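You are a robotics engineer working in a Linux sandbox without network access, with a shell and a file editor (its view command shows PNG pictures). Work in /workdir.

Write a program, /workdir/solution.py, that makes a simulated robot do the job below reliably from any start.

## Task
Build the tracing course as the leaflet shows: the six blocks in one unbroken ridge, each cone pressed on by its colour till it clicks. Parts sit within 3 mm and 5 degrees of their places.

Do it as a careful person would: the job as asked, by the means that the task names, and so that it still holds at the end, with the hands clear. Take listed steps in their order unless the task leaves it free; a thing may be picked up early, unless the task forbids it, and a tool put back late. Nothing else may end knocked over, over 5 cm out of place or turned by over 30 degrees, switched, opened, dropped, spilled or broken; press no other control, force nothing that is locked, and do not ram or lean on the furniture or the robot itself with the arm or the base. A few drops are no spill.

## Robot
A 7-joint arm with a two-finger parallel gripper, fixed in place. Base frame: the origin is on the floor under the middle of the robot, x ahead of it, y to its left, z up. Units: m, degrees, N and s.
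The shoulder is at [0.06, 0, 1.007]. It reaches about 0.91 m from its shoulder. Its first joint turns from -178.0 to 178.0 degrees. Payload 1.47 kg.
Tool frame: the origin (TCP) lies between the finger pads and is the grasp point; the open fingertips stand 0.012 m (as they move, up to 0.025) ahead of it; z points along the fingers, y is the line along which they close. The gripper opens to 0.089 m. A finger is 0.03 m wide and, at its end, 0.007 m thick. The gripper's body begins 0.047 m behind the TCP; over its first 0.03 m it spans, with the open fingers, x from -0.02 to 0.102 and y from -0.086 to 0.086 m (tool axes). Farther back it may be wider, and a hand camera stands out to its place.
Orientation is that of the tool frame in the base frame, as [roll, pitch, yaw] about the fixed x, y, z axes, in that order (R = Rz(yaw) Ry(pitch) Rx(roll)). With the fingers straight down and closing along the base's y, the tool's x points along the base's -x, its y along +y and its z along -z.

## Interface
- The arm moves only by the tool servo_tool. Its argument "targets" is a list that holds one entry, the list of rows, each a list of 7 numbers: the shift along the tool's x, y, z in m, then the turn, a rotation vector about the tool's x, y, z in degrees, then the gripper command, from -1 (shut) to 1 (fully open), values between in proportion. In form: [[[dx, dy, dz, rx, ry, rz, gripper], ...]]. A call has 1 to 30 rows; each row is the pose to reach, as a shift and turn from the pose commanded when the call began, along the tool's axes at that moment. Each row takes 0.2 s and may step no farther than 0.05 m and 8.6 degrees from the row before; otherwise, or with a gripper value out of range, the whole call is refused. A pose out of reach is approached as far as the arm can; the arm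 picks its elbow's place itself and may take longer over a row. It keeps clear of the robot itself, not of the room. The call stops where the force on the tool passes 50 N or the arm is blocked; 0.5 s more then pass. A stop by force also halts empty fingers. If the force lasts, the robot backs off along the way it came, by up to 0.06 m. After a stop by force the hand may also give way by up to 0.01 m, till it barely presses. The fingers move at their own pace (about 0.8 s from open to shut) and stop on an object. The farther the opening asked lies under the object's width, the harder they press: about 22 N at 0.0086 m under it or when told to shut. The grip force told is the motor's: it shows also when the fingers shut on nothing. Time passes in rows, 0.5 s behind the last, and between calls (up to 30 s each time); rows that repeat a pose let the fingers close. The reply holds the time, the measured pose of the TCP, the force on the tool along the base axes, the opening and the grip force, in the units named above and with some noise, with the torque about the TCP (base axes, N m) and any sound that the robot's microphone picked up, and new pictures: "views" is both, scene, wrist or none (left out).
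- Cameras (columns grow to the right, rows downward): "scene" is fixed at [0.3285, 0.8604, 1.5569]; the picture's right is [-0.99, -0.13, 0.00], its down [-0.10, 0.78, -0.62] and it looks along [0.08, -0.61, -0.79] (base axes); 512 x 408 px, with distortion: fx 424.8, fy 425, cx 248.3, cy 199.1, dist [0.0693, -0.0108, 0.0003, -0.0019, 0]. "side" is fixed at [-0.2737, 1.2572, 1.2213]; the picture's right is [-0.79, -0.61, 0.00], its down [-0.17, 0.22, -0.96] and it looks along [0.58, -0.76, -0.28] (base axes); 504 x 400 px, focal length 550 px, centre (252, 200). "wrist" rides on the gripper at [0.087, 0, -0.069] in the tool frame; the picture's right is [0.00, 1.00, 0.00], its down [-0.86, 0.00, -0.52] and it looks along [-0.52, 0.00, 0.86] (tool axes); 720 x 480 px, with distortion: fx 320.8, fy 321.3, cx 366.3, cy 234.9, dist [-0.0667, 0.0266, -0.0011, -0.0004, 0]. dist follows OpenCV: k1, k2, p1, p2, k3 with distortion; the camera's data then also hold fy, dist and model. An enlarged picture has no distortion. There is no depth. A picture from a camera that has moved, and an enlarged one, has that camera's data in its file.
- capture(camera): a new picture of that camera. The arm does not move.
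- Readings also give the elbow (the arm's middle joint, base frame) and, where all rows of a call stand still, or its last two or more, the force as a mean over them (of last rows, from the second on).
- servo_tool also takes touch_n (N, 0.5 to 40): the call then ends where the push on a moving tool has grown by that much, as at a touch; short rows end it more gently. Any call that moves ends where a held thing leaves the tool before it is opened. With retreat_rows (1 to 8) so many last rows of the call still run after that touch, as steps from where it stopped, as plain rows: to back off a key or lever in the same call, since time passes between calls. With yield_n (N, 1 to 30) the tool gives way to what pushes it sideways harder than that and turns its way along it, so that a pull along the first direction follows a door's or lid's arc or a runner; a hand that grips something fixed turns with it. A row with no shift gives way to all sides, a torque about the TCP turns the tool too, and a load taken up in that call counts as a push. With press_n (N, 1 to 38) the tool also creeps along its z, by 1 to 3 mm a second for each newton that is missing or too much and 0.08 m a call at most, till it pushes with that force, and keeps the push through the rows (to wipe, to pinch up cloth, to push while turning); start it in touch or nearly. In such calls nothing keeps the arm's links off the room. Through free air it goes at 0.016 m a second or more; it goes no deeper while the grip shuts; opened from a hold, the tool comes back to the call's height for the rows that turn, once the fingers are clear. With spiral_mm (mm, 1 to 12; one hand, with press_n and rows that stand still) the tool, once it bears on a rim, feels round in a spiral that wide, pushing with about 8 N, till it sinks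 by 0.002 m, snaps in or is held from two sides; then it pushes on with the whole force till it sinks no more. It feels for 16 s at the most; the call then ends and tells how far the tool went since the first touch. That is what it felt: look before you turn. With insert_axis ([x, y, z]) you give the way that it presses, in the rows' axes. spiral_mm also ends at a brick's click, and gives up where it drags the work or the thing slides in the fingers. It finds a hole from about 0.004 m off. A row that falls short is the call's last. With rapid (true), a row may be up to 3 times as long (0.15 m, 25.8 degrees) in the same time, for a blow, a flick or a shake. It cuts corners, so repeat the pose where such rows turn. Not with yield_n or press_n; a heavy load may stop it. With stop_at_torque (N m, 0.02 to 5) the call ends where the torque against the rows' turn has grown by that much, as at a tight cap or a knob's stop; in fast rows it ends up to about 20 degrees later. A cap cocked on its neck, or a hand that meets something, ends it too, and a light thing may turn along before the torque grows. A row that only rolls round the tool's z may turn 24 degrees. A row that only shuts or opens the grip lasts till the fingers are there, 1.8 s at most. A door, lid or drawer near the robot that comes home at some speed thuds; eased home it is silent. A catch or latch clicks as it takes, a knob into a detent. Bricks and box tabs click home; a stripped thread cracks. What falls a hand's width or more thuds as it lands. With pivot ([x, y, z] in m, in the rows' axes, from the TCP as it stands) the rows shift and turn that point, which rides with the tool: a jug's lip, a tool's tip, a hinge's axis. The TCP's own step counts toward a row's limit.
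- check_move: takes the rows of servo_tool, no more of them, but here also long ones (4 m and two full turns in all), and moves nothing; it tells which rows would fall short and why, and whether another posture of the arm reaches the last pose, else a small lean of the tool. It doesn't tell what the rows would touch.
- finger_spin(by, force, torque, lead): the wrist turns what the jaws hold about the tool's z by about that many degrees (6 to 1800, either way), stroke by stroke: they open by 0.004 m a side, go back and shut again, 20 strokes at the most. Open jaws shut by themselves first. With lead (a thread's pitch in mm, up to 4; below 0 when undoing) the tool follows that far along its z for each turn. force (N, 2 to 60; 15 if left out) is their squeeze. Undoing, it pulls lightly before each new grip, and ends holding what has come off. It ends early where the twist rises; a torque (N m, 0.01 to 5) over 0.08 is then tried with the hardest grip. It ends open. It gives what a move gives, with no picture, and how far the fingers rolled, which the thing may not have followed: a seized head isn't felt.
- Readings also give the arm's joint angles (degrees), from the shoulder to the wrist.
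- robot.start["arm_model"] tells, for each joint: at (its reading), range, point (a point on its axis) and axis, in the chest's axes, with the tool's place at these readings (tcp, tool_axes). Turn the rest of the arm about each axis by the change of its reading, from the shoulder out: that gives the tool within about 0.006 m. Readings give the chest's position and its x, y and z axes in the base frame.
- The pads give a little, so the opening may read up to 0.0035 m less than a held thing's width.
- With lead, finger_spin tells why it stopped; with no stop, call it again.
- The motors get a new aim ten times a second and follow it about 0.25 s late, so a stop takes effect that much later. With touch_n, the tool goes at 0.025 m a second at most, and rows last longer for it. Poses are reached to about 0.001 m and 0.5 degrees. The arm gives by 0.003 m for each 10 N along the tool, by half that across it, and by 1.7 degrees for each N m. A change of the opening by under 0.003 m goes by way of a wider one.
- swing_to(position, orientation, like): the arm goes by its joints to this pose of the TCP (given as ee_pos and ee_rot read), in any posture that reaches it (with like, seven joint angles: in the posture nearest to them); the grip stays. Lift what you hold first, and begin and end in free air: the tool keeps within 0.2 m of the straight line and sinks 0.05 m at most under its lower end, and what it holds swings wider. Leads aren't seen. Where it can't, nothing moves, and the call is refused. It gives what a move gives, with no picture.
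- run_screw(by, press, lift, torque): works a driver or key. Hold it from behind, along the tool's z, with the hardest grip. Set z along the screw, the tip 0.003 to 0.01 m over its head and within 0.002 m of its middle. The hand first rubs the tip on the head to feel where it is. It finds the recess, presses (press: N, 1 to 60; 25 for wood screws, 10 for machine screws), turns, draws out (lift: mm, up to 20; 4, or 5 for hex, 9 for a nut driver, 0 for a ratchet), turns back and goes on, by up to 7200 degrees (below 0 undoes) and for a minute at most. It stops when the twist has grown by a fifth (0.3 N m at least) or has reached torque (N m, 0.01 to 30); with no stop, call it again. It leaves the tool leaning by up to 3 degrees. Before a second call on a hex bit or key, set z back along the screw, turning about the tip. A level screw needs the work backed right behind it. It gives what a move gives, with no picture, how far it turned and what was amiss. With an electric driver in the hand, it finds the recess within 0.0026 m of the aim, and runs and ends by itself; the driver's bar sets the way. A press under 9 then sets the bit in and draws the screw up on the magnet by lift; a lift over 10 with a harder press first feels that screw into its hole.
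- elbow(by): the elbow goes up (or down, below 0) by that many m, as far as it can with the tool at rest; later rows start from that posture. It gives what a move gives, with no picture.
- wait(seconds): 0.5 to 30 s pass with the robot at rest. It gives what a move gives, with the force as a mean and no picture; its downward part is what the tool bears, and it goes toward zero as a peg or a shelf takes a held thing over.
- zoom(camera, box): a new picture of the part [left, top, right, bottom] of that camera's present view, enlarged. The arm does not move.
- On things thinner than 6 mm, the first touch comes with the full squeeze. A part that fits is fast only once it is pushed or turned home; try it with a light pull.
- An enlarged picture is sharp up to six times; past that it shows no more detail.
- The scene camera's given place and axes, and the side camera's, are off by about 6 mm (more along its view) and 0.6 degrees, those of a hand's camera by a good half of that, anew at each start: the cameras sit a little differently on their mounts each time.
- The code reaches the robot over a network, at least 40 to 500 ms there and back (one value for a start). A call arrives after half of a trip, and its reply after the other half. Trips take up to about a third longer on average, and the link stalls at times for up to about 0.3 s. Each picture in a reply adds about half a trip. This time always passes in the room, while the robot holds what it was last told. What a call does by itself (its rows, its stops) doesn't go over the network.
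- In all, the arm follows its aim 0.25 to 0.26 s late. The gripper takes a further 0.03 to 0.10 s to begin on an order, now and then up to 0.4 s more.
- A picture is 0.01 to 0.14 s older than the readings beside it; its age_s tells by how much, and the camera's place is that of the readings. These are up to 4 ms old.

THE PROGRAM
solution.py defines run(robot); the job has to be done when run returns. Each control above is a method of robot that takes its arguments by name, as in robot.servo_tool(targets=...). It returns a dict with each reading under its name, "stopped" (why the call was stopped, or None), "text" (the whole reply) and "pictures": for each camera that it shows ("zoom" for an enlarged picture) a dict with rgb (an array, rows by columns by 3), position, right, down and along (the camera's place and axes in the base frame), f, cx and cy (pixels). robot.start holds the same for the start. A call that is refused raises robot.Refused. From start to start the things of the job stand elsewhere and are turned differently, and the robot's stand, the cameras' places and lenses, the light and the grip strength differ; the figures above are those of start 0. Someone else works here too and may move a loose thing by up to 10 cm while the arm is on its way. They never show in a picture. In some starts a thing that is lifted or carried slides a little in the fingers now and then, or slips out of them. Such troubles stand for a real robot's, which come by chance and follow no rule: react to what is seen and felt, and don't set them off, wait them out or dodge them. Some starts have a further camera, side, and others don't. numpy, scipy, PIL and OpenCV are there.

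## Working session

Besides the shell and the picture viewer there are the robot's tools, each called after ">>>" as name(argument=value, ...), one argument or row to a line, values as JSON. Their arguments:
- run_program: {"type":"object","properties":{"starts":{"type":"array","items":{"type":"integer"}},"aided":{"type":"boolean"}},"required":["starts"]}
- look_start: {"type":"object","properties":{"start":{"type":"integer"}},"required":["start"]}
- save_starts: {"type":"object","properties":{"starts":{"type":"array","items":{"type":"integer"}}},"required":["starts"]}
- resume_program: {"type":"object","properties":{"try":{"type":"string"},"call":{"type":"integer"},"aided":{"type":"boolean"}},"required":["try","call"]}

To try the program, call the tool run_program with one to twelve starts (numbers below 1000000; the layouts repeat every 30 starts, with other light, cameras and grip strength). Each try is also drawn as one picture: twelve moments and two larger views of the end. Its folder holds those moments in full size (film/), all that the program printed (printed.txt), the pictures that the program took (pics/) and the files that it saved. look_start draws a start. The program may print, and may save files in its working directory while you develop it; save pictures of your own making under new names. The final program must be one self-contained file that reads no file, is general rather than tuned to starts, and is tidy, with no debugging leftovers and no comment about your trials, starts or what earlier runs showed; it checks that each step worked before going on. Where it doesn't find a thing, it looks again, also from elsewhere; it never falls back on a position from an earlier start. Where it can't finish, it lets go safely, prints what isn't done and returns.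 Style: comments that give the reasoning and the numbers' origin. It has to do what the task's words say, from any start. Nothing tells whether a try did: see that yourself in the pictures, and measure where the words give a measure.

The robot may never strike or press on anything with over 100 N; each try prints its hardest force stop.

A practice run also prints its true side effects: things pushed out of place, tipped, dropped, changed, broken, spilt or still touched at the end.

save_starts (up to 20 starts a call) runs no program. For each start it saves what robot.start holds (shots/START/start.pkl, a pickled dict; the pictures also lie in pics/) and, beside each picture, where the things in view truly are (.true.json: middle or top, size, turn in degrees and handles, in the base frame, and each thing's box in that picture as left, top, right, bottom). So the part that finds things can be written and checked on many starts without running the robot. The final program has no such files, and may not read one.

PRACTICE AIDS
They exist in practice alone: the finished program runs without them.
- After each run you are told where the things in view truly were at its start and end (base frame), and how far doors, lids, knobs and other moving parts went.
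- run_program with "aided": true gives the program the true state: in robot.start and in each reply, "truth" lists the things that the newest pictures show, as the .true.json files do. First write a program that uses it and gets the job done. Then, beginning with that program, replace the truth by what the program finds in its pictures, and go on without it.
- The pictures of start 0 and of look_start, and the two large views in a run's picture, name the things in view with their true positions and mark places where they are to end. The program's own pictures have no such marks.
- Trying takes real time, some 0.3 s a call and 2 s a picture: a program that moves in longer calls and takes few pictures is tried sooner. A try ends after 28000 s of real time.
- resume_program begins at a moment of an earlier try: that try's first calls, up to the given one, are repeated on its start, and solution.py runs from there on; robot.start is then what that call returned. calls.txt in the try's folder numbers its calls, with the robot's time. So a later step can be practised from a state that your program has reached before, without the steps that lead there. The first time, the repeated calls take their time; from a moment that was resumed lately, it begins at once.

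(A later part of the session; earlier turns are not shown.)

```bash
cd /workdir && cat src/f_world.py src/g_look.py src/h_job.py
```

```text
# ---------------------------------------------------------------- what is where

BENCH_GUESS = 0.74      # a usual bench height, to begin the search from


class World:
    """The things on the bench, as last seen."""

    def __init__(self, shoulder):
        self.shoulder = shoulder
        self.parts, self.base, self.patches = make_parts(), make_base(), make_patches()
        self.board, self.leaflet = make_board(), make_leaflet()
        self.bench = BENCH_GUESS
        self.board_pose = self.base_pose = self.leaflet_pose = None
        self.poses, self.seated, self.clicked = {}, set(), set()

    def floor(self):
        """The height for crossing the bench; over the leaflet's top till that is found."""
        return self.bench + (OVER_ALL if self.leaflet_pose is None else TRAVEL)

    def seat_of(self, part):
        return self.base_pose @ part.seat

    def note(self, part, pose):
        """Record where a part is seen. In its seat it has 0.4 mm of play; the task allows 3."""
        self.seated.discard(part)
        self.poses[part] = settled(part, pose)
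        if apart(part, pose, self.seat_of(part)) < 2.5 * MM and (part in self.clicked or not part.is_cone):
            self.seated.add(part)
            self.poses[part] = self.seat_of(part)

    def move_base(self, pose):
        self.base_pose = pose
        self.poses.update({part: self.seat_of(part) for part in self.seated})

    def loose(self):
        return [part for part in self.parts if part not in self.seated]

    def placed(self, without=()):
        """(shape, pose) pairs of the parts whose places are known."""
        return [(part, pose) for part, pose in self.poses.items() if part not in without]

    def coloured(self):
        """(shape, pose) pairs of all that is known to bear the parts' colours."""
        return [(self.leaflet, self.leaflet_pose), (self.patches, self.base_pose), *self.placed()]

    def levels(self, spot):
        """The heights that a part's lowest corner may rest at, near this spot."""
        levels = []
        for pose, size in ((self.base_pose, [BASE_LENGTH, BASE_WIDTH]),
                           (self.board_pose, [BOARD_LENGTH, BOARD_WIDTH])):
            x, y, _ = apply(inv(pose), np.array([[*spot, pose[2, 3]]]))[0]
            outside = (abs(np.array([x, y])) - np.divide(size, 2)).max()
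            if outside < 5 * MM:
                levels.append(apply(pose, np.array([[x, y, 0]]))[0, 2])
            if outside < -15 * MM:
                return levels
        return levels + [self.bench]

    def terrain(self, without=()):
        fixtures = [(self.board, self.board_pose), (self.base, self.base_pose),
                    (self.leaflet, self.leaflet_pose)]
        things = [thing for thing in fixtures if thing[1] is not None] + self.placed(without)
        return Terrain(things, self.bench, self.shoulder)

    def free_spots(self, part, count=4):
        """Spots on the board with room round them, those at an easy reach first."""
        ticks = [np.arange(-size / 2 + 35 * MM, size / 2 - 34 * MM, 10 * MM)
                 for size in (BOARD_LENGTH, BOARD_WIDTH)]
        spots = apply(self.board_pose, grid(*ticks, [0]))
        beside = abs(apply(inv(self.base_pose), spots)[:, :2]) - [BASE_LENGTH / 2, BASE_WIDTH / 2]
        room = norm(np.maximum(beside, 0))
        for other, pose in self.placed([part]):
            room = np.minimum(room, norm(spots[:, None, :2] - apply(pose, other.corners)[:, :2]).min(1))
        merit = np.minimum(room, 70 * MM) - 0.2 * abs(norm(spots[:, :2] - self.shoulder[:2]) - 0.47)
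        merit[room < 40 * MM] = -np.inf
        chosen = []
        while len(chosen) < count and merit.max() > -np.inf:
            chosen.append(spots[merit.argmax()])
            merit[norm(spots - chosen[-1]) < 60 * MM] = -np.inf
        return chosen


# ---------------------------------------------------------------- looking

SURE, PLAUSIBLE = 0.3, 0.05     # scores of judge(); wrong shapes and places score under 0


class Eyes:
    """Looks with the hand camera and keeps the world up to date."""

    def __init__(self, robot, arm, world):
        self.robot, self.arm, self.world = robot, arm, world
        self.gains, self.mount = np.ones(3), np.eye(4)
        self.on_tool = inv(arm.pose) @ View(robot.start['pictures']['wrist'], 1).told
        self.surveys = 0
        self.oddities = []          # spots of stray colour that a survey has looked into

    def capture(self, camera='wrist'):
        return self.robot.capture(camera=camera)['pictures'][camera]

    def view(self, picture):
        view = View(picture, self.gains, (make_hand(self.arm.gap), inv(self.on_tool)))
        view.camera = view.told @ self.mount
        return view

    def look(self):
        return self.view(self.capture())

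    def pictures_of(self, target, stands):
        """Pictures of the target from those of the stands that the arm can take.

        A stand is the camera's side (0 is beyond the target, as seen from the robot),
        its height over the target, and the slants of its view to try.
        """
        out = unit((target - self.arm.shoulder) * [1, 1, 0])
        pictures, terrain = [], self.world.terrain()
        for side, height, slants in stands[::1 if self.arm.joints[6] < 0 else -1]:
            for slant in slants:
                right = rot(side * Z) @ np.cross(out, Z)
                along = rot(-slant * right) @ -Z
                camera = frame(np.c_[right, np.cross(along, right), along], target + along * height / along[2])
                tool = raised(camera @ inv(self.on_tool), self.world.floor())
                if not (self.arm.solve(tool[None])[1][0]
                        and hand_cost(terrain, tool, BLOCK_LENGTH, True) == 0):
                    continue
                with suppress(Trouble):
                    travel(self.arm, self.world, tool)
                    pictures.append(self.capture())
                    break
        return pictures

    def find_kit(self):
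        """Roughly where the board is: by the fixed camera, or else by a sweep of the hand's."""
        world = self.world
        if world.board_pose is not None:
            return world.board_pose[:3, 3]
        middle = np.r_[world.shoulder[:2], world.bench + BOARD_THICK]
        pictures = [self.capture('scene')]
        if self.surveys:
            for side in range(-120, 121, 40):
                pictures += self.pictures_of(middle + rot(side * Z) @ X * 0.5, [(0, 0.5, (0, -15))])
        views = [View(picture, white_balance(picture['rgb'])) for picture in pictures]
        return search_board(Plan(views, middle, 0.9, 10 * MM))[0][:3, 3]

    def survey(self):
        """Find everything anew, from a ring of stands that is turned a little each time."""
        self.arm.rise(self.world.floor(), NO_LOAD)
        self.arm.set_gap(0)         # shut fingers hide least
        middle = self.find_kit()
        turn = (0, 20, -20)[self.surveys % 3]
        self.surveys += 1
        stands = [(side + turn, 0.38, (28, 20, 12, 36)) for side in (-135, -45, 45, 135)]
        stands.insert(2, (turn, 0.52, (0, -10)))
        pictures = self.pictures_of(middle, stands)
        if len(pictures) < 3:
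            self.world.board_pose = None
            raise Trouble('the kit cannot be seen from enough sides')
        self.gains = white_balance(np.concatenate([picture['rgb'] for picture in pictures]))
        views = [self.view(picture) for picture in pictures]
        self.locate_fixtures(views, middle)
        self.locate_parts(views)

    def locate_fixtures(self, views, middle):
        world = self.world
        board, score = search_board(Plan(views, middle, 0.3, 5 * MM))
        if score < 0.4:
            world.board_pose = None
            raise Trouble('the board is not found')
        middle, (x, y, _) = board[:3, 3], board[:3, 3] - world.shoulder
        base, _ = search_base(Plan(views, middle + 8 * MM * Z, 0.45, 4 * MM))
        leaflet, _ = search_leaflet(Plan(views, middle - BOARD_THICK * Z, 0.6, 6 * MM),
                                    np.degrees(np.arctan2(y, x)))
        # Board and leaflet stand level; the base may lie aslant over the board's edge.
        things = [(world.board, board, stiffness(0.05, [0.05, 0.05, 10])),
                  (world.base, base, stiffness(0.02, [3, 3, 10])),
                  (world.leaflet, leaflet, stiffness(0.05, [0.05, 0.05, 10]))]
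        mount, (board, base, leaflet) = calibrate(things, views, self.mount, (10, 8, 6, 4, 3, 2, 2, 2))
        world.board_pose, world.leaflet_pose = board, leaflet
        world.move_base(base)
        if judge(world.base, base[None], views, world.placed(world.loose()))[0] < PLAUSIBLE:
            raise Trouble('the base is not found')
        self.mount, world.bench = mount, board[2, 3] - BOARD_THICK

    def locate_parts(self, views):
        """First the parts in their seats, then the plain ones, then the rest from nearer."""
        world = self.world
        world.poses = dict(world.placed(world.loose()))
        for part in list(world.seated):
            pose, score = self.refit(part, world.poses[part], views, stiffness(2 * MM, 2))
            world.note(part, pose)
            if score < PLAUSIBLE or part not in world.seated:
                world.seated.discard(part)
                del world.poses[part]
        for part, (pose, score, lead) in find_parts(world, views, FLAT).items():
            if score > SURE and lead > 0.1 and lies_flat(part, pose):
                world.note(part, pose)
            else:
                stands = [(side, 0.2, (30, 15, 45)) for side in (-110, 0, 110)]
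                views += map(self.view, self.pictures_of(pose[:3, 3], stands))
        for part, (pose, score, _) in find_parts(world, views, ASLANT).items():
            if score > PLAUSIBLE:
                world.note(part, pose)

    def refit(self, part, pose, views, prior):
        others = self.world.placed([part])
        poses = fit(part, pose, views, prior, others, (10, 6, 4, 3, 2, 2))
        return poses[0], judge(part, poses, views, others)[0]

    def confirm(self, part, pose, view):
        """The pose of a part that is due here, made exact.

        One picture tells little of depth, so the height and tilt are kept nearly as known.
        """
        pose, score = self.refit(part, pose, [view], stiffness([5 * MM, 5 * MM, 0.5 * MM], [1, 1, 8]))
        if score < PLAUSIBLE:
            raise Trouble(f'the {part.name} is not where it was')
        return pose

    def check_clear(self, view, spot, held=()):
        """Make sure that no part has turned up within 70 mm of where the hand will go down."""
        world = self.world
        near = Shape()
        near.piece([circle(70 * MM, z) for z in (0, 40 * MM)])
        stray = ((view.masks['orange'] | view.masks['green'] | view.masks['red'])
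                 & view.cover([(near, frame(p=spot))])
                 & ~view.cover([*world.coloured(), *held, *view.fingers()], 8))
        stray = ndimage.binary_opening(stray, np.ones((9, 9)))      # 5 mm across at the least
        if stray.any() and not any(norm(spot - other) < 20 * MM for other in self.oddities):
            self.oddities.append(spot)
            raise Trouble('something has been moved')

    def held_pose(self, part, guess, view):
        """Where the part is in the tool frame, or None if it does not show there.

        The pads fix it across; along them it may have slid or turned.
        """
        tool = view.told @ inv(self.on_tool)
        prior = stiffness([3 * MM, MM, 3 * MM], [0.5, 5, 0.5], tool[:3, :3])
        others = self.world.placed([part])
        slid = grid(np.array([-6, 0, 6]) * MM, [0], np.array([-3, 3, 9, 15]) * MM, [0], np.radians([-15, 0, 15]), [0])
        for slides in np.zeros((1, 6)), slid:
            poses = tool @ nudged(np.eye(4), slides) @ guess
            for reaches in (12, 8, 5), (3, 2, 2):
                poses = fit(part, poses, [view], prior, others, reaches, held=True)
            scores = judge(part, poses, [view], others, held=True)
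            if scores.max() > SURE:
                break
        return inv(tool) @ poses[scores.argmax()] if scores.max() > PLAUSIBLE else None

    def base_pose(self, view, held):
        """The base as this picture shows it; it may have been nudged or have rocked."""
        world = self.world
        others = [*world.placed(), *held]
        for height, tilt in (0.7 * MM, 0.2), (5 * MM, 3):
            prior = stiffness([5 * MM, 5 * MM, height], [0.2, tilt, 3], world.base_pose[:3, :3])
            poses = fit(world.base, world.base_pose, [view], prior, others, (12, 8, 5, 3, 2, 2))
            if judge(world.base, poses, [view], others)[0] > SURE:
                if apart(world.base, poses[0], world.base_pose) > 2 * MM:
                    world.move_base(poses[0])
                return poses[0]
        raise Trouble('the base is not where it was')


# ---------------------------------------------------------------- the job

APPROACH = 16 * MM      # a part pauses this high over the plate, to be measured against it
MOST_STEPS, MOST_TROUBLES = 40, 14


class Builder:
    """Takes the parts to their seats, and checks each thing that it does."""

    def __init__(self, robot):
        self.arm = Arm(robot)
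        self.world = World(self.arm.shoulder)
        self.eyes = Eyes(robot, self.arm, self.world)
        self.step = None            # the step under way
        self.held = None            # its part's pose in the tool frame, while in the fingers
        self.steps = 0

    def load(self):
        return NO_LOAD if self.held is None else apply(self.held, self.step.part.corners)

    def carried(self):
        """The held part as a list of one (shape, pose) pair."""
        return [(self.step.part, self.arm.pose @ self.held)]

    def lift(self):
        self.arm.rise(self.world.floor(), self.load())

    def check_grip(self):
        """The pads give, so the opening may read up to 3.5 mm under the part's width."""
        if not -4 * MM < self.arm.gap - self.step.width < 2 * MM:
            raise Trouble(f'the {self.step.part.name} is not held right')

    def descend(self, tool):
        """Go straight down to this tool pose, and stop at any touch on the way.

        A long move ends up to 3 mm off and a short one 1 mm, so the legs grow shorter.
        """
        arm = self.arm
        way = unit(raised(tool, self.world.bench + OVER_ALL)[:3, 3] - tool[:3, 3])
        for left in 38 * MM, 10 * MM, 0:
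            height = (arm.pose[2, 3] - tool[2, 3]) / way[2]
            if height > left + 3 * MM or not left:
                over = shifted(tool, way * height)
                arm.run([*line(arm.pose, over, 5 * MM), *line(over, shifted(tool, way * left), 5 * MM)],
                        touch_n=4)
                if arm.stopped and arm.pose[2, 3] > tool[2, 3] + 2.5 * MM:
                    raise Trouble('something is in the way')

    def pick(self):
        arm, step, world = self.arm, self.step, self.world
        arm.set_gap(step.width + OPENING)
        travel(arm, world, step.start @ step.grasp)
        view = self.eyes.look()
        step.start = world.poses[step.part] = self.eyes.confirm(step.part, step.start, view)
        self.eyes.check_clear(view, step.start[:3, 3])
        try:
            self.descend(step.start @ step.grasp)
            arm.set_gap(0)
            self.check_grip()
        except Trouble:
            arm.failures.append(step.start @ step.grasp)
            raise
        self.held = inv(step.grasp)
        del world.poses[step.part]
        world.clicked.discard(step.part)
        self.lift()

    def carry_over(self, pose):
        """Carry the part to over this pose, and look."""
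        travel(self.arm, self.world, pose @ inv(self.held), self.load())
        self.check_grip()
        return self.eyes.look()

    def set_down(self, pose):
        """Lay the held part down at this pose, by feel for the last 5 mm."""
        arm, part = self.arm, self.step.part
        view = self.carry_over(pose)
        held = self.eyes.held_pose(part, self.held, view)
        self.held = self.held if held is None else held
        self.eyes.check_clear(view, pose[:3, 3], self.carried())
        tool = pose @ inv(self.held)
        self.descend(shifted(tool, 5 * MM * Z))
        arm.move(shifted(tool, -6 * MM * Z), MM, touch_n=2)
        self.world.poses[part] = pose
        self.release()

    def release(self):
        self.held = None
        self.arm.set_gap(self.step.width + OPENING)
        self.lift()

    def measure(self, seat, view):
        """The seat's pose as the picture shows it, and the part's pose in the fingers.

        Both come from one picture, so the camera's own error drops out between them.
        """
        held = self.eyes.held_pose(self.step.part, self.held, view)
        if held is None:
            raise Trouble(f'the {self.step.part.name} does not show in the fingers')
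        self.held = held
        return self.eyes.base_pose(view, self.carried()) @ seat

    def seat(self):
        """Bring the held part to its seat and press it home."""
        arm, world, part = self.arm, self.world, self.step.part
        seat = inv(world.base_pose) @ self.step.end         # for a cone, with its spin
        view = self.carry_over(self.step.end)
        place = self.measure(seat, view)
        self.eyes.check_clear(view, place[:3, 3], self.carried())
        terrain = world.terrain()
        terrain.lower(2 * MM)
        if hand_cost(terrain, place @ inv(self.held), self.step.width, True) == np.inf:
            raise Trouble(f'the {part.name} has slid too far in the fingers')
        # Neighbours stand 1 mm apart: come down 3 mm farther off, then close up.
        beside = [part.seat[0, 3] - other.seat[0, 3] for other in world.seated]
        approach = frame(p=[3 * MM * sum(np.sign(x) for x in beside if abs(x) < 40 * MM), 0, APPROACH])
        approach = part.seat @ approach @ inv(part.seat) @ seat
        self.descend(place @ inv(seat) @ approach @ inv(self.held))
        for _ in range(3):
            place = self.measure(seat, self.eyes.look())
            if self.insert(place):
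                break
            arm.move(place @ inv(seat) @ approach @ inv(self.held), 4 * MM, touch_n=8)
        else:
            arm.failures.append(arm.pose)
            raise Trouble(f'the {part.name} does not go home')
        world.note(part, world.seat_of(part))
        self.release()
        self.inspect(part)

    def insert(self, place):
        """Lower the part onto its tenon or pin. Whether it went home."""
        arm, part = self.arm, self.step.part
        tool, up = place @ inv(self.held), place[:3, 2]
        over = shifted(tool, (TENON_HEIGHT + 3 * MM) * up)
        arm.run([*line(arm.pose, over, 2 * MM), *line(over, shifted(tool, -3 * MM * up), MM)], touch_n=3)
        heard = arm.heard

        def height():
            return (arm.pose[:3, 3] - tool[:3, 3]) @ up

        down = (-up @ arm.pose[:3, :3]).tolist()
        if height() > TENON_HEIGHT + 2.5 * MM:
            return False
        if height() > TENON_HEIGHT - 3 * MM:        # on the rim: feel round for the way in
            arm.stay(3, press_n=4, spiral_mm=3, insert_axis=down)
            heard += arm.heard
        if part.is_cone and 'snap' not in heard and height() < TENON_HEIGHT - 3 * MM:
            arm.stay(8, press_n=12, insert_axis=down)
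            heard += arm.heard
            arm.stay(5, press_n=1, insert_axis=down)
        elif 1.5 * MM < height() < TENON_HEIGHT - 3 * MM and not part.is_cone:
            arm.stay(8, press_n=5, insert_axis=down)
            arm.stay(5, press_n=1, insert_axis=down)
        if 'snap' in heard:
            self.world.clicked.add(part)
        return 'snap' in heard if part.is_cone else height() < 2.5 * MM

    def inspect(self, part):
        """See that the part just let go of sits in its seat."""
        view = self.eyes.look()
        place = self.eyes.base_pose(view, []) @ part.seat
        if apart(part, self.eyes.confirm(part, place, view), place) > 2.5 * MM:
            raise Trouble(f'the {part.name} does not sit right')

    def recover(self):
        """After trouble, end with empty fingers over the bench."""
        arm = self.arm
        if self.held is not None and arm.gap > 10 * MM:
            try:
                self.lift()
                self.set_down(self.step.start)      # where it came from there was room
            except Trouble:
                arm.move(shifted(arm.pose, Z * (self.world.bench - arm.pose[2, 3])), 3 * MM, touch_n=2)
        if self.step:
            self.release()
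        self.step = None

    def build(self):
        """Go on from a fresh survey. True once a survey shows the course complete."""
        world = self.world
        self.eyes.survey()
        if not world.loose():
            return True
        while world.loose() and self.steps < MOST_STEPS:
            part = world.loose()[0]
            if part not in world.poses:
                raise Trouble(f'the {part.name} is not found')
            self.step = next_step(world, self.arm, part)
            self.steps += 1
            self.pick()
            if self.step.is_seat:
                self.seat()
            else:
                self.set_down(self.step.end)
        return False


def run(robot):
    builder = Builder(robot)
    for _ in range(MOST_TROUBLES):
        try:
            if builder.build():
                print('The course is built.')
                return
        except Trouble as trouble:
            print(f'Looking again: {trouble}.')
            with suppress(Trouble):
                builder.recover()
    print('Not done:', ', '.join(part.name for part in builder.world.loose()) or 'the last check')
```

```bash
cd /workdir && cat src/c1_views.py src/c2_fit.py src/c3_find.py
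```

```text
# ---------------------------------------------------------------- pictures

def chroma(rgb):
    """log(R/G) and log(G/B): shade changes neither. The 4 tames the grain in the dark."""
    log = np.log(rgb + 4.0)
    return log[..., 0] - log[..., 1], log[..., 1] - log[..., 2]


def white_balance(rgb):
    """Gains that give the bench's wood the colour it has under neutral light."""
    u, v = chroma(rgb)
    wood = (u > 0) & (v > 0.15) & (abs(u + v - 0.75) < 0.45) & (rgb[..., 1] > 70)
    if wood.mean() < 0.02:
        return np.ones(3)
    return np.exp([0.2 - np.median(u[wood]), 0, np.median(v[wood]) - 0.37]) * (
        150 / np.median(rgb[wood][:, 1]))


class View:
    """A white-balanced picture, its colour masks and its camera."""

    def __init__(self, picture, gains, hand=None):
        self.rgb = (picture['rgb'] * gains).astype(np.float32)
        axes = np.transpose([picture['right'], picture['down'], picture['along']])
        self.told = frame(Rotation.from_matrix(axes).as_matrix(), picture['position'])
        self.camera = self.told     # calibration puts the true pose here
        self.f = np.array([picture['f'], picture.get('fy', picture['f'])])
        self.centre = np.array([picture['cx'], picture['cy']])
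        self.dist = picture.get('dist', np.zeros(5))
        self.size = np.array(self.rgb.shape[1::-1])
        self.hand = hand            # the hand's shape and its pose in the told camera's frame
        soft = cv2.GaussianBlur(self.rgb, (0, 0), 0.7)
        (u, v), light = chroma(soft), soft[..., 1]
        grey = (abs(u) < 0.25) & (abs(v) < 0.17)
        self.masks = {              # u + v is under 0.75 on wood, over 0.95 on a block in glare
            'orange': (u > 0.18) & (v > 0.53) & (u + v > 0.83),
            'green': (u < -0.27) & (v > 0.1),
            'red': (u > 0.55) & (v < 0.53),
            'wood': (abs(u - 0.2) < 0.13) & (abs(v - 0.37) < 0.15),
            'blue': grey & (u < -0.07) & (light > 95),
            'dark': grey & (u > -0.09) & (light < 125),
            'white': grey & (u > -0.03) & (light > 130)}

    def local(self, points):
        return (points - self.camera[:3, 3]) @ self.camera[:3, :3]

    def project(self, points):
        """Pixels of points (..., 3); far outside the picture for those out of view."""
        q = self.local(points)
        xy = q[..., :2] / np.maximum(q[..., 2:], 1e-4)
        r2 = np.sum(xy ** 2, -1, keepdims=True)
        k1, k2, p1, p2 = self.dist[:4]
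        p = np.array([p2, p1])
        bent = xy * (1 + k1 * r2 + k2 * r2 ** 2 + 2 * xy @ p[:, None]) + r2 * p
        return np.where(r2 < 3, bent * self.f + self.centre, -1e3)

    def contains(self, pixels, margin=0):
        return np.all((pixels >= margin) & (pixels <= self.size - 1 - margin), -1)

    def cover(self, things, grow=0):
        """Mask of the pixels that these (shape, pose) pairs cover."""
        mask = np.zeros(self.size[::-1], np.uint8)
        for shape, pose in things:
            for corners in shape.pieces:
                pixels = self.project(apply(pose, corners))
                pixels = pixels[pixels[:, 0] != -1e3]
                if len(pixels) > 2:
                    hull = cv2.convexHull(np.int32(np.round(pixels * 16)))
                    cv2.fillConvexPoly(mask, hull, 1, shift=4)
        return cv2.dilate(mask, np.ones((2 * grow + 1,) * 2, np.uint8)) > 0

    def fingers(self):
        return [(self.hand[0], self.told @ self.hand[1])] if self.hand else []


def sample(image, pixels, border=0.0):
    """Bilinear values of an image at pixels (..., 2)."""
    count = pixels[..., 0].size
    padded = np.zeros((count // 1024 + 1, 1024, 2), np.float32)     # remap takes 2-d maps
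    padded.reshape(-1, 2)[:count] = pixels.reshape(-1, 2)
    values = cv2.remap(image.astype(np.float32, copy=False), padded, None, cv2.INTER_LINEAR,
                       borderMode=cv2.BORDER_CONSTANT, borderValue=border)
    return values.reshape((-1,) + image.shape[2:])[:count].reshape(
        pixels.shape[:-1] + image.shape[2:])


class Plan:
    """The views' masks laid onto a level square and averaged, for finding flat things."""

    def __init__(self, views, middle, half, cell):
        ticks = np.arange(-half, half + cell / 2, cell)
        self.points = (grid(ticks, ticks, [0]) + middle).reshape(len(ticks), len(ticks), 3)
        self.cell, self.maps, seen = cell, {}, 1e-3
        for view in views:
            pixels = view.project(self.points)
            clear = ~view.cover(view.fingers(), 12)
            seen = seen + sample(clear, pixels)
            for name, mask in view.masks.items():
                self.maps[name] = self.maps.get(name, 0) + sample(mask & clear, pixels)
        self.maps = {name: np.float32(total / seen) for name, total in self.maps.items()}

    def search(self, pattern, yaws):
        """The best pose and score of a pattern, a list of (weights by mask, points)."""
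        reach = int(max(norm(points).max() for _, points in pattern) / self.cell) + 2
        layers = [sum(weight * self.maps[name] for name, weight in weights.items())
                  for weights, _ in pattern]
        best = None, -np.inf
        for yaw in yaws:
            score = 0
            for layer, (_, points) in zip(layers, pattern):
                cells = np.round(points @ rot(yaw * Z)[:2, :2].T / self.cell).astype(int) + reach
                kernel = np.zeros((2 * reach + 1,) * 2, np.float32)
                np.add.at(kernel, tuple(cells.T), 1 / len(cells))
                score = score + cv2.filter2D(layer, -1, kernel, borderType=cv2.BORDER_CONSTANT)
            at = np.unravel_index(score.argmax(), score.shape)
            if score[at] > best[1]:
                best = flat(*self.points[at], yaw), float(score[at])
        return best


def area(length, width, x=0.0, y=0.0, rim=None):
    """Points that fill a rectangle or, with rim, a band that wide round it."""
    half = np.array([length, width]) / 2
    points = grid(*[np.arange(-h + MM, h, 2 * MM) for h in half + (rim or 0)])
    return (points[np.any(abs(points) > half, 1)] if rim else points) + [x, y]


def search_board(plan):
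    """Blue-grey with wood all round; the floor, of like colour, has no such rim."""
    return plan.search([({'blue': 0.5, 'wood': -0.5}, area(BOARD_LENGTH, BOARD_WIDTH)),
                        ({'wood': 0.5}, area(BOARD_LENGTH, BOARD_WIDTH, rim=30 * MM))],
                       np.arange(0, 180, 4))


def search_base(plan):
    """A dark bar, maybe with blocks on, a green and a red patch, and no more dark round it."""
    return plan.search([({'dark': 0.6, 'orange': 0.3}, area(BASE_LENGTH, BASE_WIDTH)),
                        ({'dark': -0.6}, area(BASE_LENGTH, BASE_WIDTH, rim=16 * MM)),
                        ({'green': 0.2}, area(22 * MM, 14 * MM, -PIN_X, -22 * MM)),
                        ({'red': 0.2}, area(22 * MM, 14 * MM, PIN_X, -22 * MM))],
                       np.arange(0, 360, 3))


def search_leaflet(plan, heading):
    """The sheet's foot: paper behind it, none before it, and wood past both ends.

    It faces whoever looks at the kit along heading; the bench's front edge, with the
    pale floor beyond it, would face the other way.
    """
    ends = [area(30 * MM, 30 * MM, side * (LEAFLET_WIDTH / 2 + 25 * MM)) for side in (-1, 1)]
    return plan.search([({'white': 0.6, 'wood': -0.3}, area(LEAFLET_WIDTH, 24 * MM, y=12 * MM)),
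                        ({'white': -0.3, 'wood': 0.2}, area(LEAFLET_WIDTH, 24 * MM, y=-12 * MM)),
                        ({'wood': 0.1}, ends[0]), ({'wood': 0.1}, ends[1])],
                       heading - 90 + np.arange(-88, 90, 4))


# ---------------------------------------------------------------- fitting shapes to pictures

def hidden(shape, points, eyes, margin):
    """Which points have the shape, grown by margin, between them and their eye."""
    hit = np.zeros(len(points), bool)
    for planes in shape.planes:
        height = points @ planes[:, :3].T + planes[:, 3] - margin
        rate = (eyes - points) @ planes[:, :3].T + 1e-12
        crossing = -height / rate
        hit |= (np.where(rate < 0, crossing, 0).max(1).clip(0)
                < np.where(rate > 0, crossing, 1).min(1))
    return hit


def behind_hand(view, points, held):
    """Which points the hand hides. A held part touches the pads; all else keeps 2 mm off."""
    hit = np.zeros(len(points), bool)
    for hand, pose in view.fingers():
        hit |= hidden(hand, apply(inv(pose), points), apply(inv(pose), view.camera[None, :3, 3]),
                      (-0.8 if held else 2) * MM)
    return hit


def edges_facing(view, edges, poses):
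    """Indices (pose, edge) of the edges that would show, and the eye in each pose's frame."""
    eyes = apply(inv(poses), view.camera[None, :3, 3])
    facing, away = (eyes[:, 0] @ edges[:, k].T - np.sum(edges[:, 0] * edges[:, k], 1) for k in (3, 4))
    which, edge = np.nonzero((facing > 0) & (away < 0))
    return which, edge, eyes[which, 0]


def measure(view, shape, poses, reach, covered, held=False, lines=False):
    """Look for the shape's edges within reach pixels of where the poses put them.

    For each edge point in sight: its pose's index, the offset in pixels, how clear
    the edge is (0 to 1), and the offset's derivatives by the pose and by the camera.
    """
    edges = np.concatenate([shape.edges, shape.stripes]) if lines else shape.edges
    which, edge, eyes = edges_facing(view, edges, poses)
    rows = edges[edge]
    arm, tangent, out = np.einsum('nab,nkb->kna', poses[which, :3, :3], rows[:, :3])
    points = arm + poses[which, :3, 3]
    pixels = view.project(points)
    keep = view.contains(pixels, reach + 3) & (sample(covered, pixels) == 0)
    keep[keep] = ~hidden(shape, rows[keep, 0], eyes[keep], -0.4 * MM)
    keep[keep] = ~behind_hand(view, points[keep], held)
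    which, rows, arm, tangent, out, points, pixels = (
        a[keep] for a in (which, rows, arm, tangent, out, points, pixels))

    slopes = (view.project(points[:, None] + 0.1 * MM * np.eye(3)) - pixels[:, None]) / (0.1 * MM)
    along = unit(np.einsum('na,nab->nb', tangent, slopes))
    across = along @ [[0, 1], [-1, 0]]
    across *= np.sign(np.einsum('na,nab,nb->n', out, slopes, across))[:, None]
    steps = np.arange(-reach - 2, reach + 3.0)
    spots = pixels[:, None] + steps[:, None] * across[:, None]
    colours = sum(sample(view.rgb, spots + side * along[:, None]) for side in (-0.7, 0.7)) / 2
    change = (colours[:, :-2] - colours[:, 2:]) / 2
    fall = np.where(rows[:, 5].any(1)[:, None], np.einsum('nkc,nc->nk', change, rows[:, 5]),
                    norm(change))
    peaks = (fall[:, 1:-1] >= fall[:, :-2]) & (fall[:, 1:-1] > fall[:, 2:])
    merit = peaks * fall[:, 1:-1] / (1 + (steps[2:-2] / reach) ** 2)
    at, n = merit.argmax(1), np.arange(len(fall))
    a, b, c = fall[n, at], fall[n, at + 1], fall[n, at + 2]
    offset = steps[2:-2][at] + 0.5 * (c - a) / np.maximum(2 * b - a - c, 1e-3)
    # Grain and wood figure fall by under 4 levels a pixel, true edges by 16 and more.
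    clear = np.where(merit[n, at] > 0, np.clip((b - 4) / 12, 0, 1), 0)
    by_shift = np.einsum('nab,nb->na', slopes, across)
    turned = by_shift @ view.camera[:3, :3]
    return (which, np.clip(offset, -reach - 1, reach + 1), clear,
            np.c_[by_shift, np.cross(arm, by_shift)],
            -np.c_[turned, np.cross(view.local(points), turned)])


def weights(offset, clear, reach):
    """Tukey-like weights for an edge noise of 0.5 px; far edges belong to other things."""
    return clear / (1 + (offset / (0.5 * reach)) ** 2) ** 2 / 0.5 ** 2


def stiffness(shift, turn, axes=np.eye(3)):
    """Inverse covariance of a pose known to these m and degrees along the given axes."""
    sigma = np.r_[np.broadcast_to(shift, 3), np.radians(np.broadcast_to(turn, 3))]
    both = np.kron(np.eye(2), axes)
    return both @ np.diag(sigma ** -2.0) @ both.T


def departure(poses, origins):
    turn = rotvec(poses[..., :3, :3] @ np.swapaxes(origins[..., :3, :3], -1, -2))
    return np.concatenate([poses[..., :3, 3] - origins[..., :3, 3], np.radians(turn)], -1)


def fit(shape, guesses, views, prior, others=(), reaches=(6, 4, 3, 2, 2), held=False):
    """Refine each guessed pose by itself.

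    Edges that run into the other (shape, pose) pairs in a picture are left out.
    """
    poses = guesses = np.reshape(guesses, (-1, 4, 4))
    covers = [np.float32(view.cover(others, 1)) for view in views]
    for reach in reaches:
        found = [measure(view, shape, poses, reach, covered, held, True)
                 for view, covered in zip(views, covers)]
        which, offset, clear, J = (np.concatenate(a) for a in list(zip(*found))[:4])
        pick = np.equal.outer(np.arange(len(poses)), which)
        weighted = J * weights(offset, clear, reach)[:, None]
        normal = (pick @ (weighted[:, :, None] * J[:, None]).reshape(-1, 36)).reshape(-1, 6, 6)
        pull = pick @ (weighted * offset[:, None]) - departure(poses, guesses) @ prior
        poses = nudged(poses, np.linalg.solve(normal + prior, pull[..., None])[..., 0])
    return poses


def calibrate(things, views, mount, reaches):
    """Fit the poses of still things and the hand camera's true mount together.

    things: (shape, pose, prior) triples. The mount is the true camera in the frame
    of the told one. Gives it and the poses, and sets the views' cameras.
    """
    origins = np.array([pose for _, pose, _ in things] + [np.eye(4)])
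    poses = np.concatenate([origins[:-1], [mount]])
    # The camera's told place is off by some 4 mm, more along its view, and 0.4 degrees.
    priors = [prior for *_, prior in things] + [stiffness([4 * MM, 4 * MM, 8 * MM], 0.5)]
    for reach in reaches:
        normal = block_diag(*priors)
        pull = -normal @ departure(poses, origins).ravel()
        parts = [(shape, pose) for (shape, *_), pose in zip(things, poses) if isinstance(shape, Part)]
        for view, (i, (shape, *_)) in itertools.product(views, enumerate(things)):
            view.camera = view.told @ poses[-1]
            covered = view.cover([other for other in parts if other[0] is not shape], 1)
            _, offset, clear, J, by_camera = measure(view, shape, poses[i:i + 1], reach, covered,
                                                     lines=True)
            J = np.c_[J, by_camera @ np.kron(np.eye(2), poses[-1, :3, :3].T)]
            weighted = J.T * weights(offset, clear, reach)
            at = np.r_[6 * i:6 * i + 6, -6:0]
            normal[np.ix_(at, at)] += weighted @ J
            pull[at] += weighted @ offset
        poses = nudged(poses, np.linalg.solve(normal, pull).reshape(-1, 6))
    for view in views:
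        view.camera = view.told @ poses[-1]
    return poses[-1], poses[:-1]


# ---------------------------------------------------------------- finding the parts

def filled(mask):
    """A colour mask with the black line and the dark socket filled in."""
    closed = cv2.morphologyEx(np.uint8(mask), cv2.MORPH_CLOSE, np.ones((5, 5), np.uint8))
    return ndimage.binary_fill_holes(closed)


def carve(views, colour, points, doubtful):
    """Those of the points that no picture shows in another colour, and two in this one.

    The hand and the doubtful (shape, pose) pairs, which bear that colour too, say nothing.
    """
    hits = np.zeros(len(points))
    for view in views:
        mask = filled(view.masks[colour])
        silent = view.cover(view.fingers(), 10) | (mask & view.cover(doubtful, 2))
        if colour != 'orange':      # a cone may be hidden behind a block
            silent |= filled(view.masks['orange'])
        vote = sample(np.where(silent, 0, np.where(mask, 1, -1)), view.project(points))
        points, hits = points[vote > -0.5], (hits + (vote > 0.5))[vote > -0.5]
    return points[hits >= 2]


def lumps(points, radius, count):
    """The middles of the densest clusters of points, seen from above."""
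    middles = []
    while len(points) > 12 and len(middles) < count:
        tree = cKDTree(points[:, :2])
        middle = tree.data[tree.query_ball_point(tree.data, 0.8 * radius, return_length=True).argmax()]
        for _ in range(4):
            middle = tree.data[norm(tree.data - middle) < 1.2 * radius].mean(0)
        middles.append(middle)
        points = points[norm(tree.data - middle) > 1.5 * radius]
    return middles


def outline_distance(view, colour):
    """For each pixel, how far off the outline of that colour is; nan where the hand is."""
    mask = np.uint8(filled(view.masks[colour]))
    distance = sum(cv2.distanceTransform(m, cv2.DIST_L2, 3) for m in (mask, 1 - mask))
    return np.where(view.cover(view.fingers(), 6), np.nan, distance).astype(np.float32)


FLAT = np.eye(4)[None]
# A part that leans on something: a fit finds it from within some 10 degrees.
ASLANT = frame(rot([lean * rot(way * Z) @ X for lean, count in ((0, 1), (15, 6), (30, 12))
                    for way in np.arange(count) * 360 / count]))


def likely_poses(part, spots, leans, views, distances):
    """Of all ways to lie at the spots, those that best meet the colour's outlines."""
    turns = flat(0, 0, 0, np.arange(0, 360, 15.0))
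    poses = (leans[:, None, None] @ turns @ part.rests[:, None]).reshape(-1, 4, 4)
    feet = np.c_[apply(poses, part.centre[None])[:, 0, :2], apply(poses, part.corners)[..., 2].min(1)]
    poses = np.concatenate([shifted(poses, spot - feet) for spot in spots])
    total, seen = np.zeros((2, len(poses)))
    for view, distance in zip(views, distances):
        which, edge, _ = edges_facing(view, part.edges[::2], poses)
        points = part.edges[::2][edge, 0]
        points = np.einsum('nab,nb->na', poses[which, :3, :3], points) + poses[which, :3, 3]
        miss = sample(distance, view.project(points), np.nan)
        known = np.isfinite(miss)
        total += np.bincount(which[known], np.minimum(miss[known], 5), len(poses))
        seen += np.bincount(which[known], minlength=len(poses))
    miss = ((total + 15) / (seen + 3)).reshape(-1, len(turns))
    dips = np.flatnonzero((miss <= np.roll(miss, 1, 1)) & (miss <= np.roll(miss, -1, 1)))
    return poses[dips[np.argsort(miss.ravel()[dips])[:15 + len(leans)]]]


def judge(part, poses, views, others, held=False):
    """How well each pose explains the pictures: 1 for a true outline, 0 for one 1 mm off.

    A black line where one is due adds up to 1 more, and its lack takes that much off.
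    """
    total, seen = np.zeros((2, len(poses)))
    for view in views:
        covered = np.float32(view.cover(others, 1))
        which, offset, clear, J, _ = measure(view, part, poses, 4, covered, held)
        miss = offset / np.maximum(1, norm(J[:, :3]) * MM)      # in mm, or pixels if coarser
        total += np.bincount(which, clear * (1 - np.minimum(miss ** 2, 4)) - (1 - clear), len(poses))
        seen += np.bincount(which, minlength=len(poses))

        eyes = apply(inv(poses), view.camera[None, :3, 3])
        which, at = np.nonzero(np.sum(unit(eyes - part.line[:, 0]) * part.line[:, 1], -1) > 0.25)
        points = apply(poses[which], part.line[at, :1] + np.outer([0, -4, 4], Y * MM))
        pixels = view.project(points)
        keep = (view.contains(pixels[:, 0], 4) & ~hidden(part, part.line[at, 0], eyes[which, 0], -0.4 * MM)
                & (sample(covered, pixels[:, 0]) == 0) & ~behind_hand(view, points[:, 0], held))
        red = sample(view.rgb, pixels[keep])[..., 0] + 1
        # Blurred in a far picture, the line is still a third darker than the ridge.
        dark = np.clip(3 * (1 - red[:, 0] / red[:, 1:].min(1)), 0, 1)
        total += np.bincount(which[keep], 4 * (2 * dark - 1), len(poses))
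    return total / (seen + 10)


LOOSE = stiffness(4 * MM, 8)        # lets a fit find a part that leans on something


def read_lump(part, spots, leans, views, distances, others):
    """The part's best poses at these spots, and their scores, the best first."""
    poses = likely_poses(part, spots, leans, views, distances)
    for reaches in (6, 4, 3), (3, 2, 2):
        poses = fit(part, poses, views, LOOSE, others, reaches)
    scores = judge(part, poses, views, others)
    scores[norm(apply(poses, part.centre[None])[:, 0, :2] - spots[0][:2]) > 16 * MM] = -9
    return poses[np.argsort(-scores)], -np.sort(-scores)


def identify(parts, lumps, leans, views, others):
    """Give each of the like-coloured parts the lump and pose that it fits best.

    lumps: for each, its spot on every level that it may lie on. Returns for each part
    found its pose, its score, and its lead over the best other reading of that lump.
    """
    if not lumps:
        return {}
    distances = [outline_distance(view, parts[0].colour) for view in views]
    readings = [[read_lump(part, spots, leans, views, distances, others) for spots in lumps]
                for part in parts]
    table = np.array([[scores[0] for _, scores in row] for row in readings])
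    found = {}
    for i, j in zip(*linear_sum_assignment(table, maximize=True)):
        poses, scores = readings[i][j]
        rivals = [*np.delete(table[:, j], i), *scores[apart(parts[i], poses, poses[0]) > 8 * MM], -1]
        found[parts[i]] = poses[0], scores[0], scores[0] - max(rivals)
    return found


def find_parts(world, views, leans):
    """Look for the parts whose places are not known, within 0.42 m of the board's middle."""
    ticks = np.arange(-0.42, 0.42, 4 * MM)
    points = grid(ticks, ticks, np.arange(6, 50, 6) * MM) + [*world.board_pose[:2, 3], world.bench]
    found = {}
    for colour in 'orange', 'green', 'red':
        parts = [part for part in world.parts if part.colour == colour and part not in world.poses]
        if parts:
            middles = lumps(carve(views, colour, points, world.coloured()), 20 * MM, len(parts) + 3)
            spots = [[np.r_[middle, level] for level in world.levels(middle)] for middle in middles]
            found.update(identify(parts, spots, leans, views, world.placed()))
    return found


def apart(part, poses, pose):
    """How far the farthest corner lies from where it would at the other pose."""
    points = Z * [[0], [CONE_HEIGHT]] if part.is_cone else part.corners
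    return norm(apply(poses, points) - apply(pose, points)).max(-1)


def lies_flat(part, pose):
    """Whether the part lies on one of its sides; a fit tells its tilt to 2 degrees."""
    if part.is_cone:
        return abs((angle(pose[:3, 2], Z) + 45) % 90 - 45) < 5
    return angle(part.rests[:, 2, :3], pose[2, :3]).min() < 5


def settled(part, pose):
    """The pose made exactly level if the part lies on one of its sides.

    A cone's spin does not show: it is chosen so that its y is level.
    """
    R = pose[:3, :3]
    if part.is_cone:
        y = unit(np.cross(R[:, 2], -Z + 1e-6 * X))
        R = np.c_[np.cross(y, R[:, 2]), y, R[:, 2]]
    if lies_flat(part, pose):
        ups = part.rests[:, 2, :3] @ R.T
        R = swing(ups[ups[:, 2].argmax()], Z) @ R
    return frame(R, apply(pose, part.centre[None])[0] - R @ part.centre)
```

```bash
cd /workdir && cat w/dev_tail.py; cat w/mock.py; cat w/t14.py; cat w/lib.py; ls runs w
```

```text
# ==== development logging (not part of the final file)
import pickle, time as _time
np.set_printoptions(precision=1, suppress=True, linewidth=200)
_LOG = []; _S = {'truth': {}, 't': 0.0}
_NAME = {'green cone': 'start cone', 'red cone': 'finish cone'}
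def _p(*a): _LOG.append(f"{_S['t']:6.1f} " + ' '.join(str(x) for x in a)); open('log.txt', 'a').write(_LOG[-1] + '\n')
class _Robot:
    def __init__(s, r): s.r = r; s.start = r.start; s.Refused = r.Refused; s.n = 0
    def __getattr__(s, k):
        f = getattr(s.r, k)
        def g(**kw):
            p0 = _S['b'].arm.pose if 'b' in _S else None
            rep = f(**kw); s.n += 1; miss = ''
            if k == 'servo_tool' and not rep['stopped']:
                r = np.array(kw['targets'][0][-1]); T = p0 @ frame(rot(r[3:6]), r[:3])
                R = Rotation.from_euler('xyz', rep['ee_rot'], degrees=True).as_matrix()
                miss = f"L {norm(r[:3]) * 1e3:.0f} {norm(r[3:6]):.0f} miss {(rep['ee_pos'] - T[:3, 3]) * 1e3} {norm(rotvec(R @ T[:3, :3].T)):.1f}"
            _S['t'] = rep.get('time_s', _S['t'])
            for t in rep.get('truth', []): _S['truth'][t['name']] = t
            if k in ('servo_tool', 'swing_to'):
                o = {a: b for a, b in kw.items() if a not in ('targets', 'position', 'orientation', 'like', 'insert_axis')}
                _p(f'#{s.n}', k[:5], len(kw.get('targets', [[]])[0]), o or '', np.array(rep['ee_pos']) * 1e3, 'F', np.array(rep.get('mean force', rep['contact_force'])), 'gap', rep['finger_gap'], 'q', np.round(rep['joint angles']).astype(int), miss, (rep['stopped'] or '')[:70], rep.get('heard', ''))
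            if k == 'check_move' and 'would fall short' in rep: _p('check_move', rep['text'][:300].replace('\n', ' | '))
            return rep
        return g
def _err(part, pose):
    t = _S['truth'].get(_NAME.get(part.name, part.name))
    if not t: return ''
    c = apply(pose, (part.corners.max(0) + part.corners.min(0))[None] / 2)[0]
    return f"err {(c - t['centre']) * 1e3} tilt {angle(pose[:3, 2], Z):.0f}/{t['tilt']}"
def _wrap(cls, name, after):
    f = getattr(cls, name)
    def g(*a, **k):
        r = f(*a, **k); after(r, *a); return r
    setattr(cls, name, g)
_judge = judge
def judge(part, poses, views, others, held=False):
    r = _judge(part, poses, views, others, held); _S['score'] = r.max()
    if len(views) == 1: _p('   judge', getattr(part, 'name', 'base'), len(poses), '%.2f' % r.max())
    return r
_VIEWS = []
def _keep(r, self, picture):
    _VIEWS.append(dict(picture=picture, gap=self.arm.gap, gains=self.gains, mount=self.mount, on_tool=self.on_tool, t=_S['t'], truth=dict(_S['truth']),
                       poses={p.name: T for p, T in self.world.poses.items()}, fixtures=(self.world.board_pose, self.world.base_pose, self.world.leaflet_pose),
                       held=None if _S['b'].held is None else (_S['b'].step.part.name, _S['b'].held)))
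    _p('   view', len(_VIEWS) - 1)
_wrap(Eyes, 'view', _keep)
_wrap(Eyes, 'confirm', lambda r, s, part, pose, view: _p('   confirm', part.name, 'moved', (r[:3, 3] - pose[:3, 3]) * 1e3, rotvec(r[:3, :3] @ pose[:3, :3].T), _err(part, r)))
_wrap(Eyes, 'held_pose', lambda r, s, part, g, view: _p('   held', None if r is None else ((r[:3, 3] - g[:3, 3]) * 1e3, rotvec(r[:3, :3] @ g[:3, :3].T), _err(part, s.arm.pose @ r))))
_wrap(Eyes, 'base_pose', lambda r, s, view, held: _p('   base', (inv(s.world.base_pose) @ r)[:3, 3] * 1e3, rotvec((inv(s.world.base_pose) @ r)[:3, :3])))
_wrap(Eyes, 'survey', lambda r, s: [_p('   survey', p.name, p in s.world.seated, _err(p, s.world.poses[p]) if p in s.world.poses else 'MISSING') for p in s.world.parts])
_find = find_parts
def find_parts(world, views, leans):
    t = _time.process_time(); r = _find(world, views, leans)
    _p('   find', len(views), {p.name[:4]: (round(float(a), 2), round(float(b), 2)) for p, (_, a, b) in r.items()}, 'cpu %.0f' % (_time.process_time() - t)); return r
_next = next_step
def next_step(world, arm, part):
    s = _next(world, arm, part); tl = lambda T: int(round(angle(T[:3, 2], -Z) * (1 if T[2, 0] > 0 else -1)))
    _p('STEP', s.part.name, 'seat' if s.is_seat else 'park', tl(s.start @ s.grasp), tl(s.end @ s.grasp), round(s.width * 1e3)); return s
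def _ins(r, s, place):
    e = inv(place) @ s.arm.pose @ s.held
    _p('   insert', r, 'rel', e[:3, 3] * 1e3, rotvec(e[:3, :3])); _S.setdefault('ins', []).append(np.round(np.r_[(inv(s.world.base_pose)[:3, :3] @ place[:3, :3] @ e[:3, 3])] * 1e3, 1).tolist())
_wrap(Builder, 'insert', _ins)
_init = Builder.__init__
def _i(s, r): _init(s, r); _S['b'] = s
Builder.__init__ = _i
_ti = Trouble.__init__
def _t(s, *a): _ti(s, *a); _p('TROUBLE', *a)
Trouble.__init__ = _t
_run = run
MOST_TROUBLES = 4
def run(robot):
    try: _run(_Robot(robot))
    finally:
        pickle.dump(_VIEWS, open('views.pkl', 'wb'))
        print('t', _S['t'], 'cpu %.0f' % _time.process_time(), 'steps', _S['b'].steps)
from lib import *
import lib
R=pickle.load(open('parts.pkl','rb')); F=pickle.load(open('fine.pkl','rb'))
class Mock:
    class Refused(Exception): pass
    def __init__(s,i):
        s.start=pickle.load(open(f'/workdir/shots/{i}/start.pkl','rb')); s.k=Arm(s); s.q=s.k.joints.copy(); s.T=s.k.pose.copy(); s.gap=.089; s.swings=0; s.rows=0; s.calls=0; s.low=1
        s.k.low=s.k.low-3; s.k.high=s.k.high+3; s.width=0
    def rep(s,stop=None,heard=''):
        return dict(ee_pos=s.T[:3,3].copy(),ee_rot=Rotation.from_matrix(s.T[:3,:3]).as_euler('xyz',degrees=True),finger_gap=s.gap,contact_force=[0,0,0],stopped=stop,heard=heard,**{'joint angles':s.q})
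    def servo_tool(s,targets,**o):
        r=np.array(targets[0]); assert len(r)<=30; s.rows+=len(r); s.calls+=1
        P=s.T@frame(rot(r[:,3:6]),r[:,:3]); prev=np.vstack([np.zeros(7),r[:-1]])
        assert norm(r[:,:3]-prev[:,:3]).max()<=.05, 'shift'
        st=norm(rotvec(rot(r[:,3:6])@np.swapaxes(rot(prev[:,3:6]),1,2))).max(); assert st<=8.6,st
        s.vec=max(getattr(s,'vec',0),norm(r[:,3:6]-prev[:,3:6]).max())
        g=(r[-1,6]+1)/2*.089; s.gap=g if g>0 else (s.b.step.width if s.b.step and s.T[2,3]<.86 or s.b.held is not None else 0)
        for T in P:
            q=s.k.follow([T],s.q)
            if q is None: return s.rep('fell short')
            s.q=q[0]; s.T=T
        return s.rep(None,'snap')
    def check_move(s,targets): return {}
    def swing_to(s,position,orientation,like):
        s.swings+=1; s.T=frame(Rotation.from_euler('xyz',orientation,degrees=True).as_matrix(),position); s.q=np.array(like); return s.rep()
    def capture(s,camera): return {'pictures':{camera:s.start['pictures'][camera]}}
def trial(i,poses=None,fix=None):
    m=Mock(i); b=Builder(m); m.b=b; w=b.world; e=b.eyes; log=[]
    P=fix or F[i][1]; truth=poses or {p.name:R[i][p.name][0] for p in w.parts}
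    e.find_kit=lambda: P[0][:3,3]
    def lf(views,mid): w.board_pose,w.base_pose,w.leaflet_pose=P; w.bench=P[0][2,3]-BOARD_THICK; log.append(f'[{len(views)}]')
    def lp(views):
        for p in w.parts:
            if p not in w.poses: w.note(p,truth[p.name])
    e.locate_fixtures=lf; e.locate_parts=lp; e.view=lambda p: None
    e.confirm=lambda part,pose,view: pose; e.check_clear=lambda *a: None; e.held_pose=lambda p,g,v: g; e.base_pose=lambda v,h: w.base_pose
    def ns(world,arm,part):
        s=NS(world,arm,part); tl=lambda T: int(round(angle(T[:3,2],-Z)*(1 if T[2,0]>0 else -1))); a,c=tl(s.start@s.grasp),tl(s.end@s.grasp)
        if not s.is_seat or abs(a)>12 or abs(c)>12: log.append(f"{s.part.name.split()[0]}{'' if s.is_seat else '~'}({a},{c}{',X' if s.width>.03 else ''})")
        return s
    lib.next_step=ns; import functools
    t=time.time(); ok=False
    for _ in range(6):
        try:
            if b.build(): ok=True; break
        except Trouble as tr:
            log.append(f'<<{tr}>>')
            with suppress(Trouble): b.recover()
    print(i,'OK' if ok else 'FAIL',' '.join(log),'swings',m.swings,'rows',m.rows,'calls',m.calls,'vec %.1f'%m.vec,'t %.0f'%(time.time()-t),flush=True)
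NS=next_step
if __name__=='__main__':
    for i in list(map(int,sys.argv[1:])) or range(30): trial(i)
from mock import *
import lib
def follow(self,path,joints):
    ps=[]
    for k,pose in enumerate(path):
        found,reached=self.solve(pose[None],joints[None],steps=6)
        if not reached[0] or abs(found[0]-joints).max()>40:
            print('   follow fails',k,len(path),'reached',reached[0],joints.round(),found[0].round(),pose[:3,3],'goal',path[-1][:3,3],self.solve(path[-1][None])[0].round()); return None
        joints=found[0]; ps.append(joints)
    return np.array(ps)
Arm.follow=follow
ac=lib.arm_clear
def arm_clear(arm,t,q):
    r=ac(arm,t,q)
    if not r.all() and sys._getframe(1).f_code.co_name=='try_way': print('   not clear',np.flatnonzero(~r),len(q),q[~r][0].round(),arm.chain(q[~r][:1])[2][0,:3,3],arm.solve(arm.chain(q[~r][:1])[2])[0].round())
    return r
lib.arm_clear=arm_clear
for i in map(int,sys.argv[1:]): trial(i)
import glob, pickle, json, time, sys, os
_src=''.join(open(f).read() for f in sorted(glob.glob('/workdir/src/*.py')))
open('/workdir/w/_all.py','w').write(_src)
exec(compile(_src,'/workdir/w/_all.py','exec'))
np.set_printoptions(precision=4,suppress=True,linewidth=180)
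def montage(ims,cols,name):
    h=max(i.shape[0] for i in ims); w=max(i.shape[1] for i in ims)
    rows=-(-len(ims)//cols); M=np.zeros((rows*h,cols*w,3),np.uint8)
    for k,i in enumerate(ims): M[k//cols*h:k//cols*h+i.shape[0],k%cols*w:k%cols*w+i.shape[1]]=np.clip(i,0,255)
    cv2.imwrite(name,M[...,::-1])
COL=dict(orange=(255,140,0),green=(0,200,0),red=(255,0,0),wood=(120,90,40),blue=(80,140,255),dark=(90,0,120),white=(255,255,255))
def labelimg(masks):
    im=0
    for k,m in masks.items(): im=im+np.float32(m)[...,None]*np.array(COL[k])
    return np.clip(im,0,255).astype(np.uint8)
def load(i):
    f=[x for x in sorted(glob.glob(f'/workdir/runs/01[0-3]_start{i}/D.pkl'))][-1]
    D=pickle.load(open(f,'rb')); T={}
    for d in D:
        for t in d['truth']: T[t['name']]=t
    gains=white_balance(D[3]['pictures']['wrist']['rgb'])
    views=[]
    for d in D[1:]:
        v=View(d['pictures']['wrist'],gains); v.hand=(make_hand(0.0),inv(v.told)@d['tool']); views.append(v)
    return D,T,views
def draw(view,things,scale=1,box=None,base=None):
    im=np.clip(view.rgb if base is None else base,0,255).astype(np.uint8)
    x0,y0=0,0
    if box is not None:
        x0,y0,x1,y1=[int(b) for b in box]
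        im=cv2.copyMakeBorder(im,400,400,400,400,0)[y0+400:y1+400,x0+400:x1+400]
    im=cv2.resize(im,None,fx=scale,fy=scale,interpolation=cv2.INTER_CUBIC)
    for shape,pose in things:
        E=np.concatenate([shape.edges,shape.stripes]); w,e,eyes=edges_facing(view,E,pose[None]); P=E[e,0]
        P=P[~hidden(shape,P,eyes,-0.0004)]
        for p in (view.project(apply(pose,P))-[x0,y0]+0.5)*scale-0.5:
            cv2.circle(im,(int(round(p[0])),int(round(p[1]))),0 if scale<3 else 1,(255,0,255) if not isinstance(shape,Part) else (0,0,255),-1)
    return im
def yaw(T): return float(np.degrees(np.arctan2(T[1,0],T[0,0])))
def wrap(a,p=360): return (a+p/2)%p-p/2
runs:
003_start0
004_start0
005_start12
006_start12
007_start12
008_start4
009_start4
010_start0
010_start11
011_start1
011_start11
011_start2
011_start3
011_start4
011_start5
012_start10
012_start12
012_start13
012_start14
012_start15
012_start16
012_start17
012_start18
012_start6
012_start7
012_start8
012_start9
013_start19
013_start20
013_start21
013_start22
013_start23
013_start24
013_start25
013_start26
013_start27
013_start28
013_start29
014_start12

w:
_all.py
armtest.py
coarse.pkl
col.py
col2.py
collect_main.py
dev0.py
dev_tail.py
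fine.pkl
lib.py
m.png
m2.png
m_scene0.png
m_scene1.png
m_side0.png
m_side1.png
mock.py
o1.txt
o2.txt
parts.pkl
rect.py
rect2.py
run8.sh
t1.py
t10.py
t11.py
t12.py
t13.py
t14.py
t2.py
t3.py
t4.py
t5.py
t6.py
t7.py
t8.py
t9.py
```

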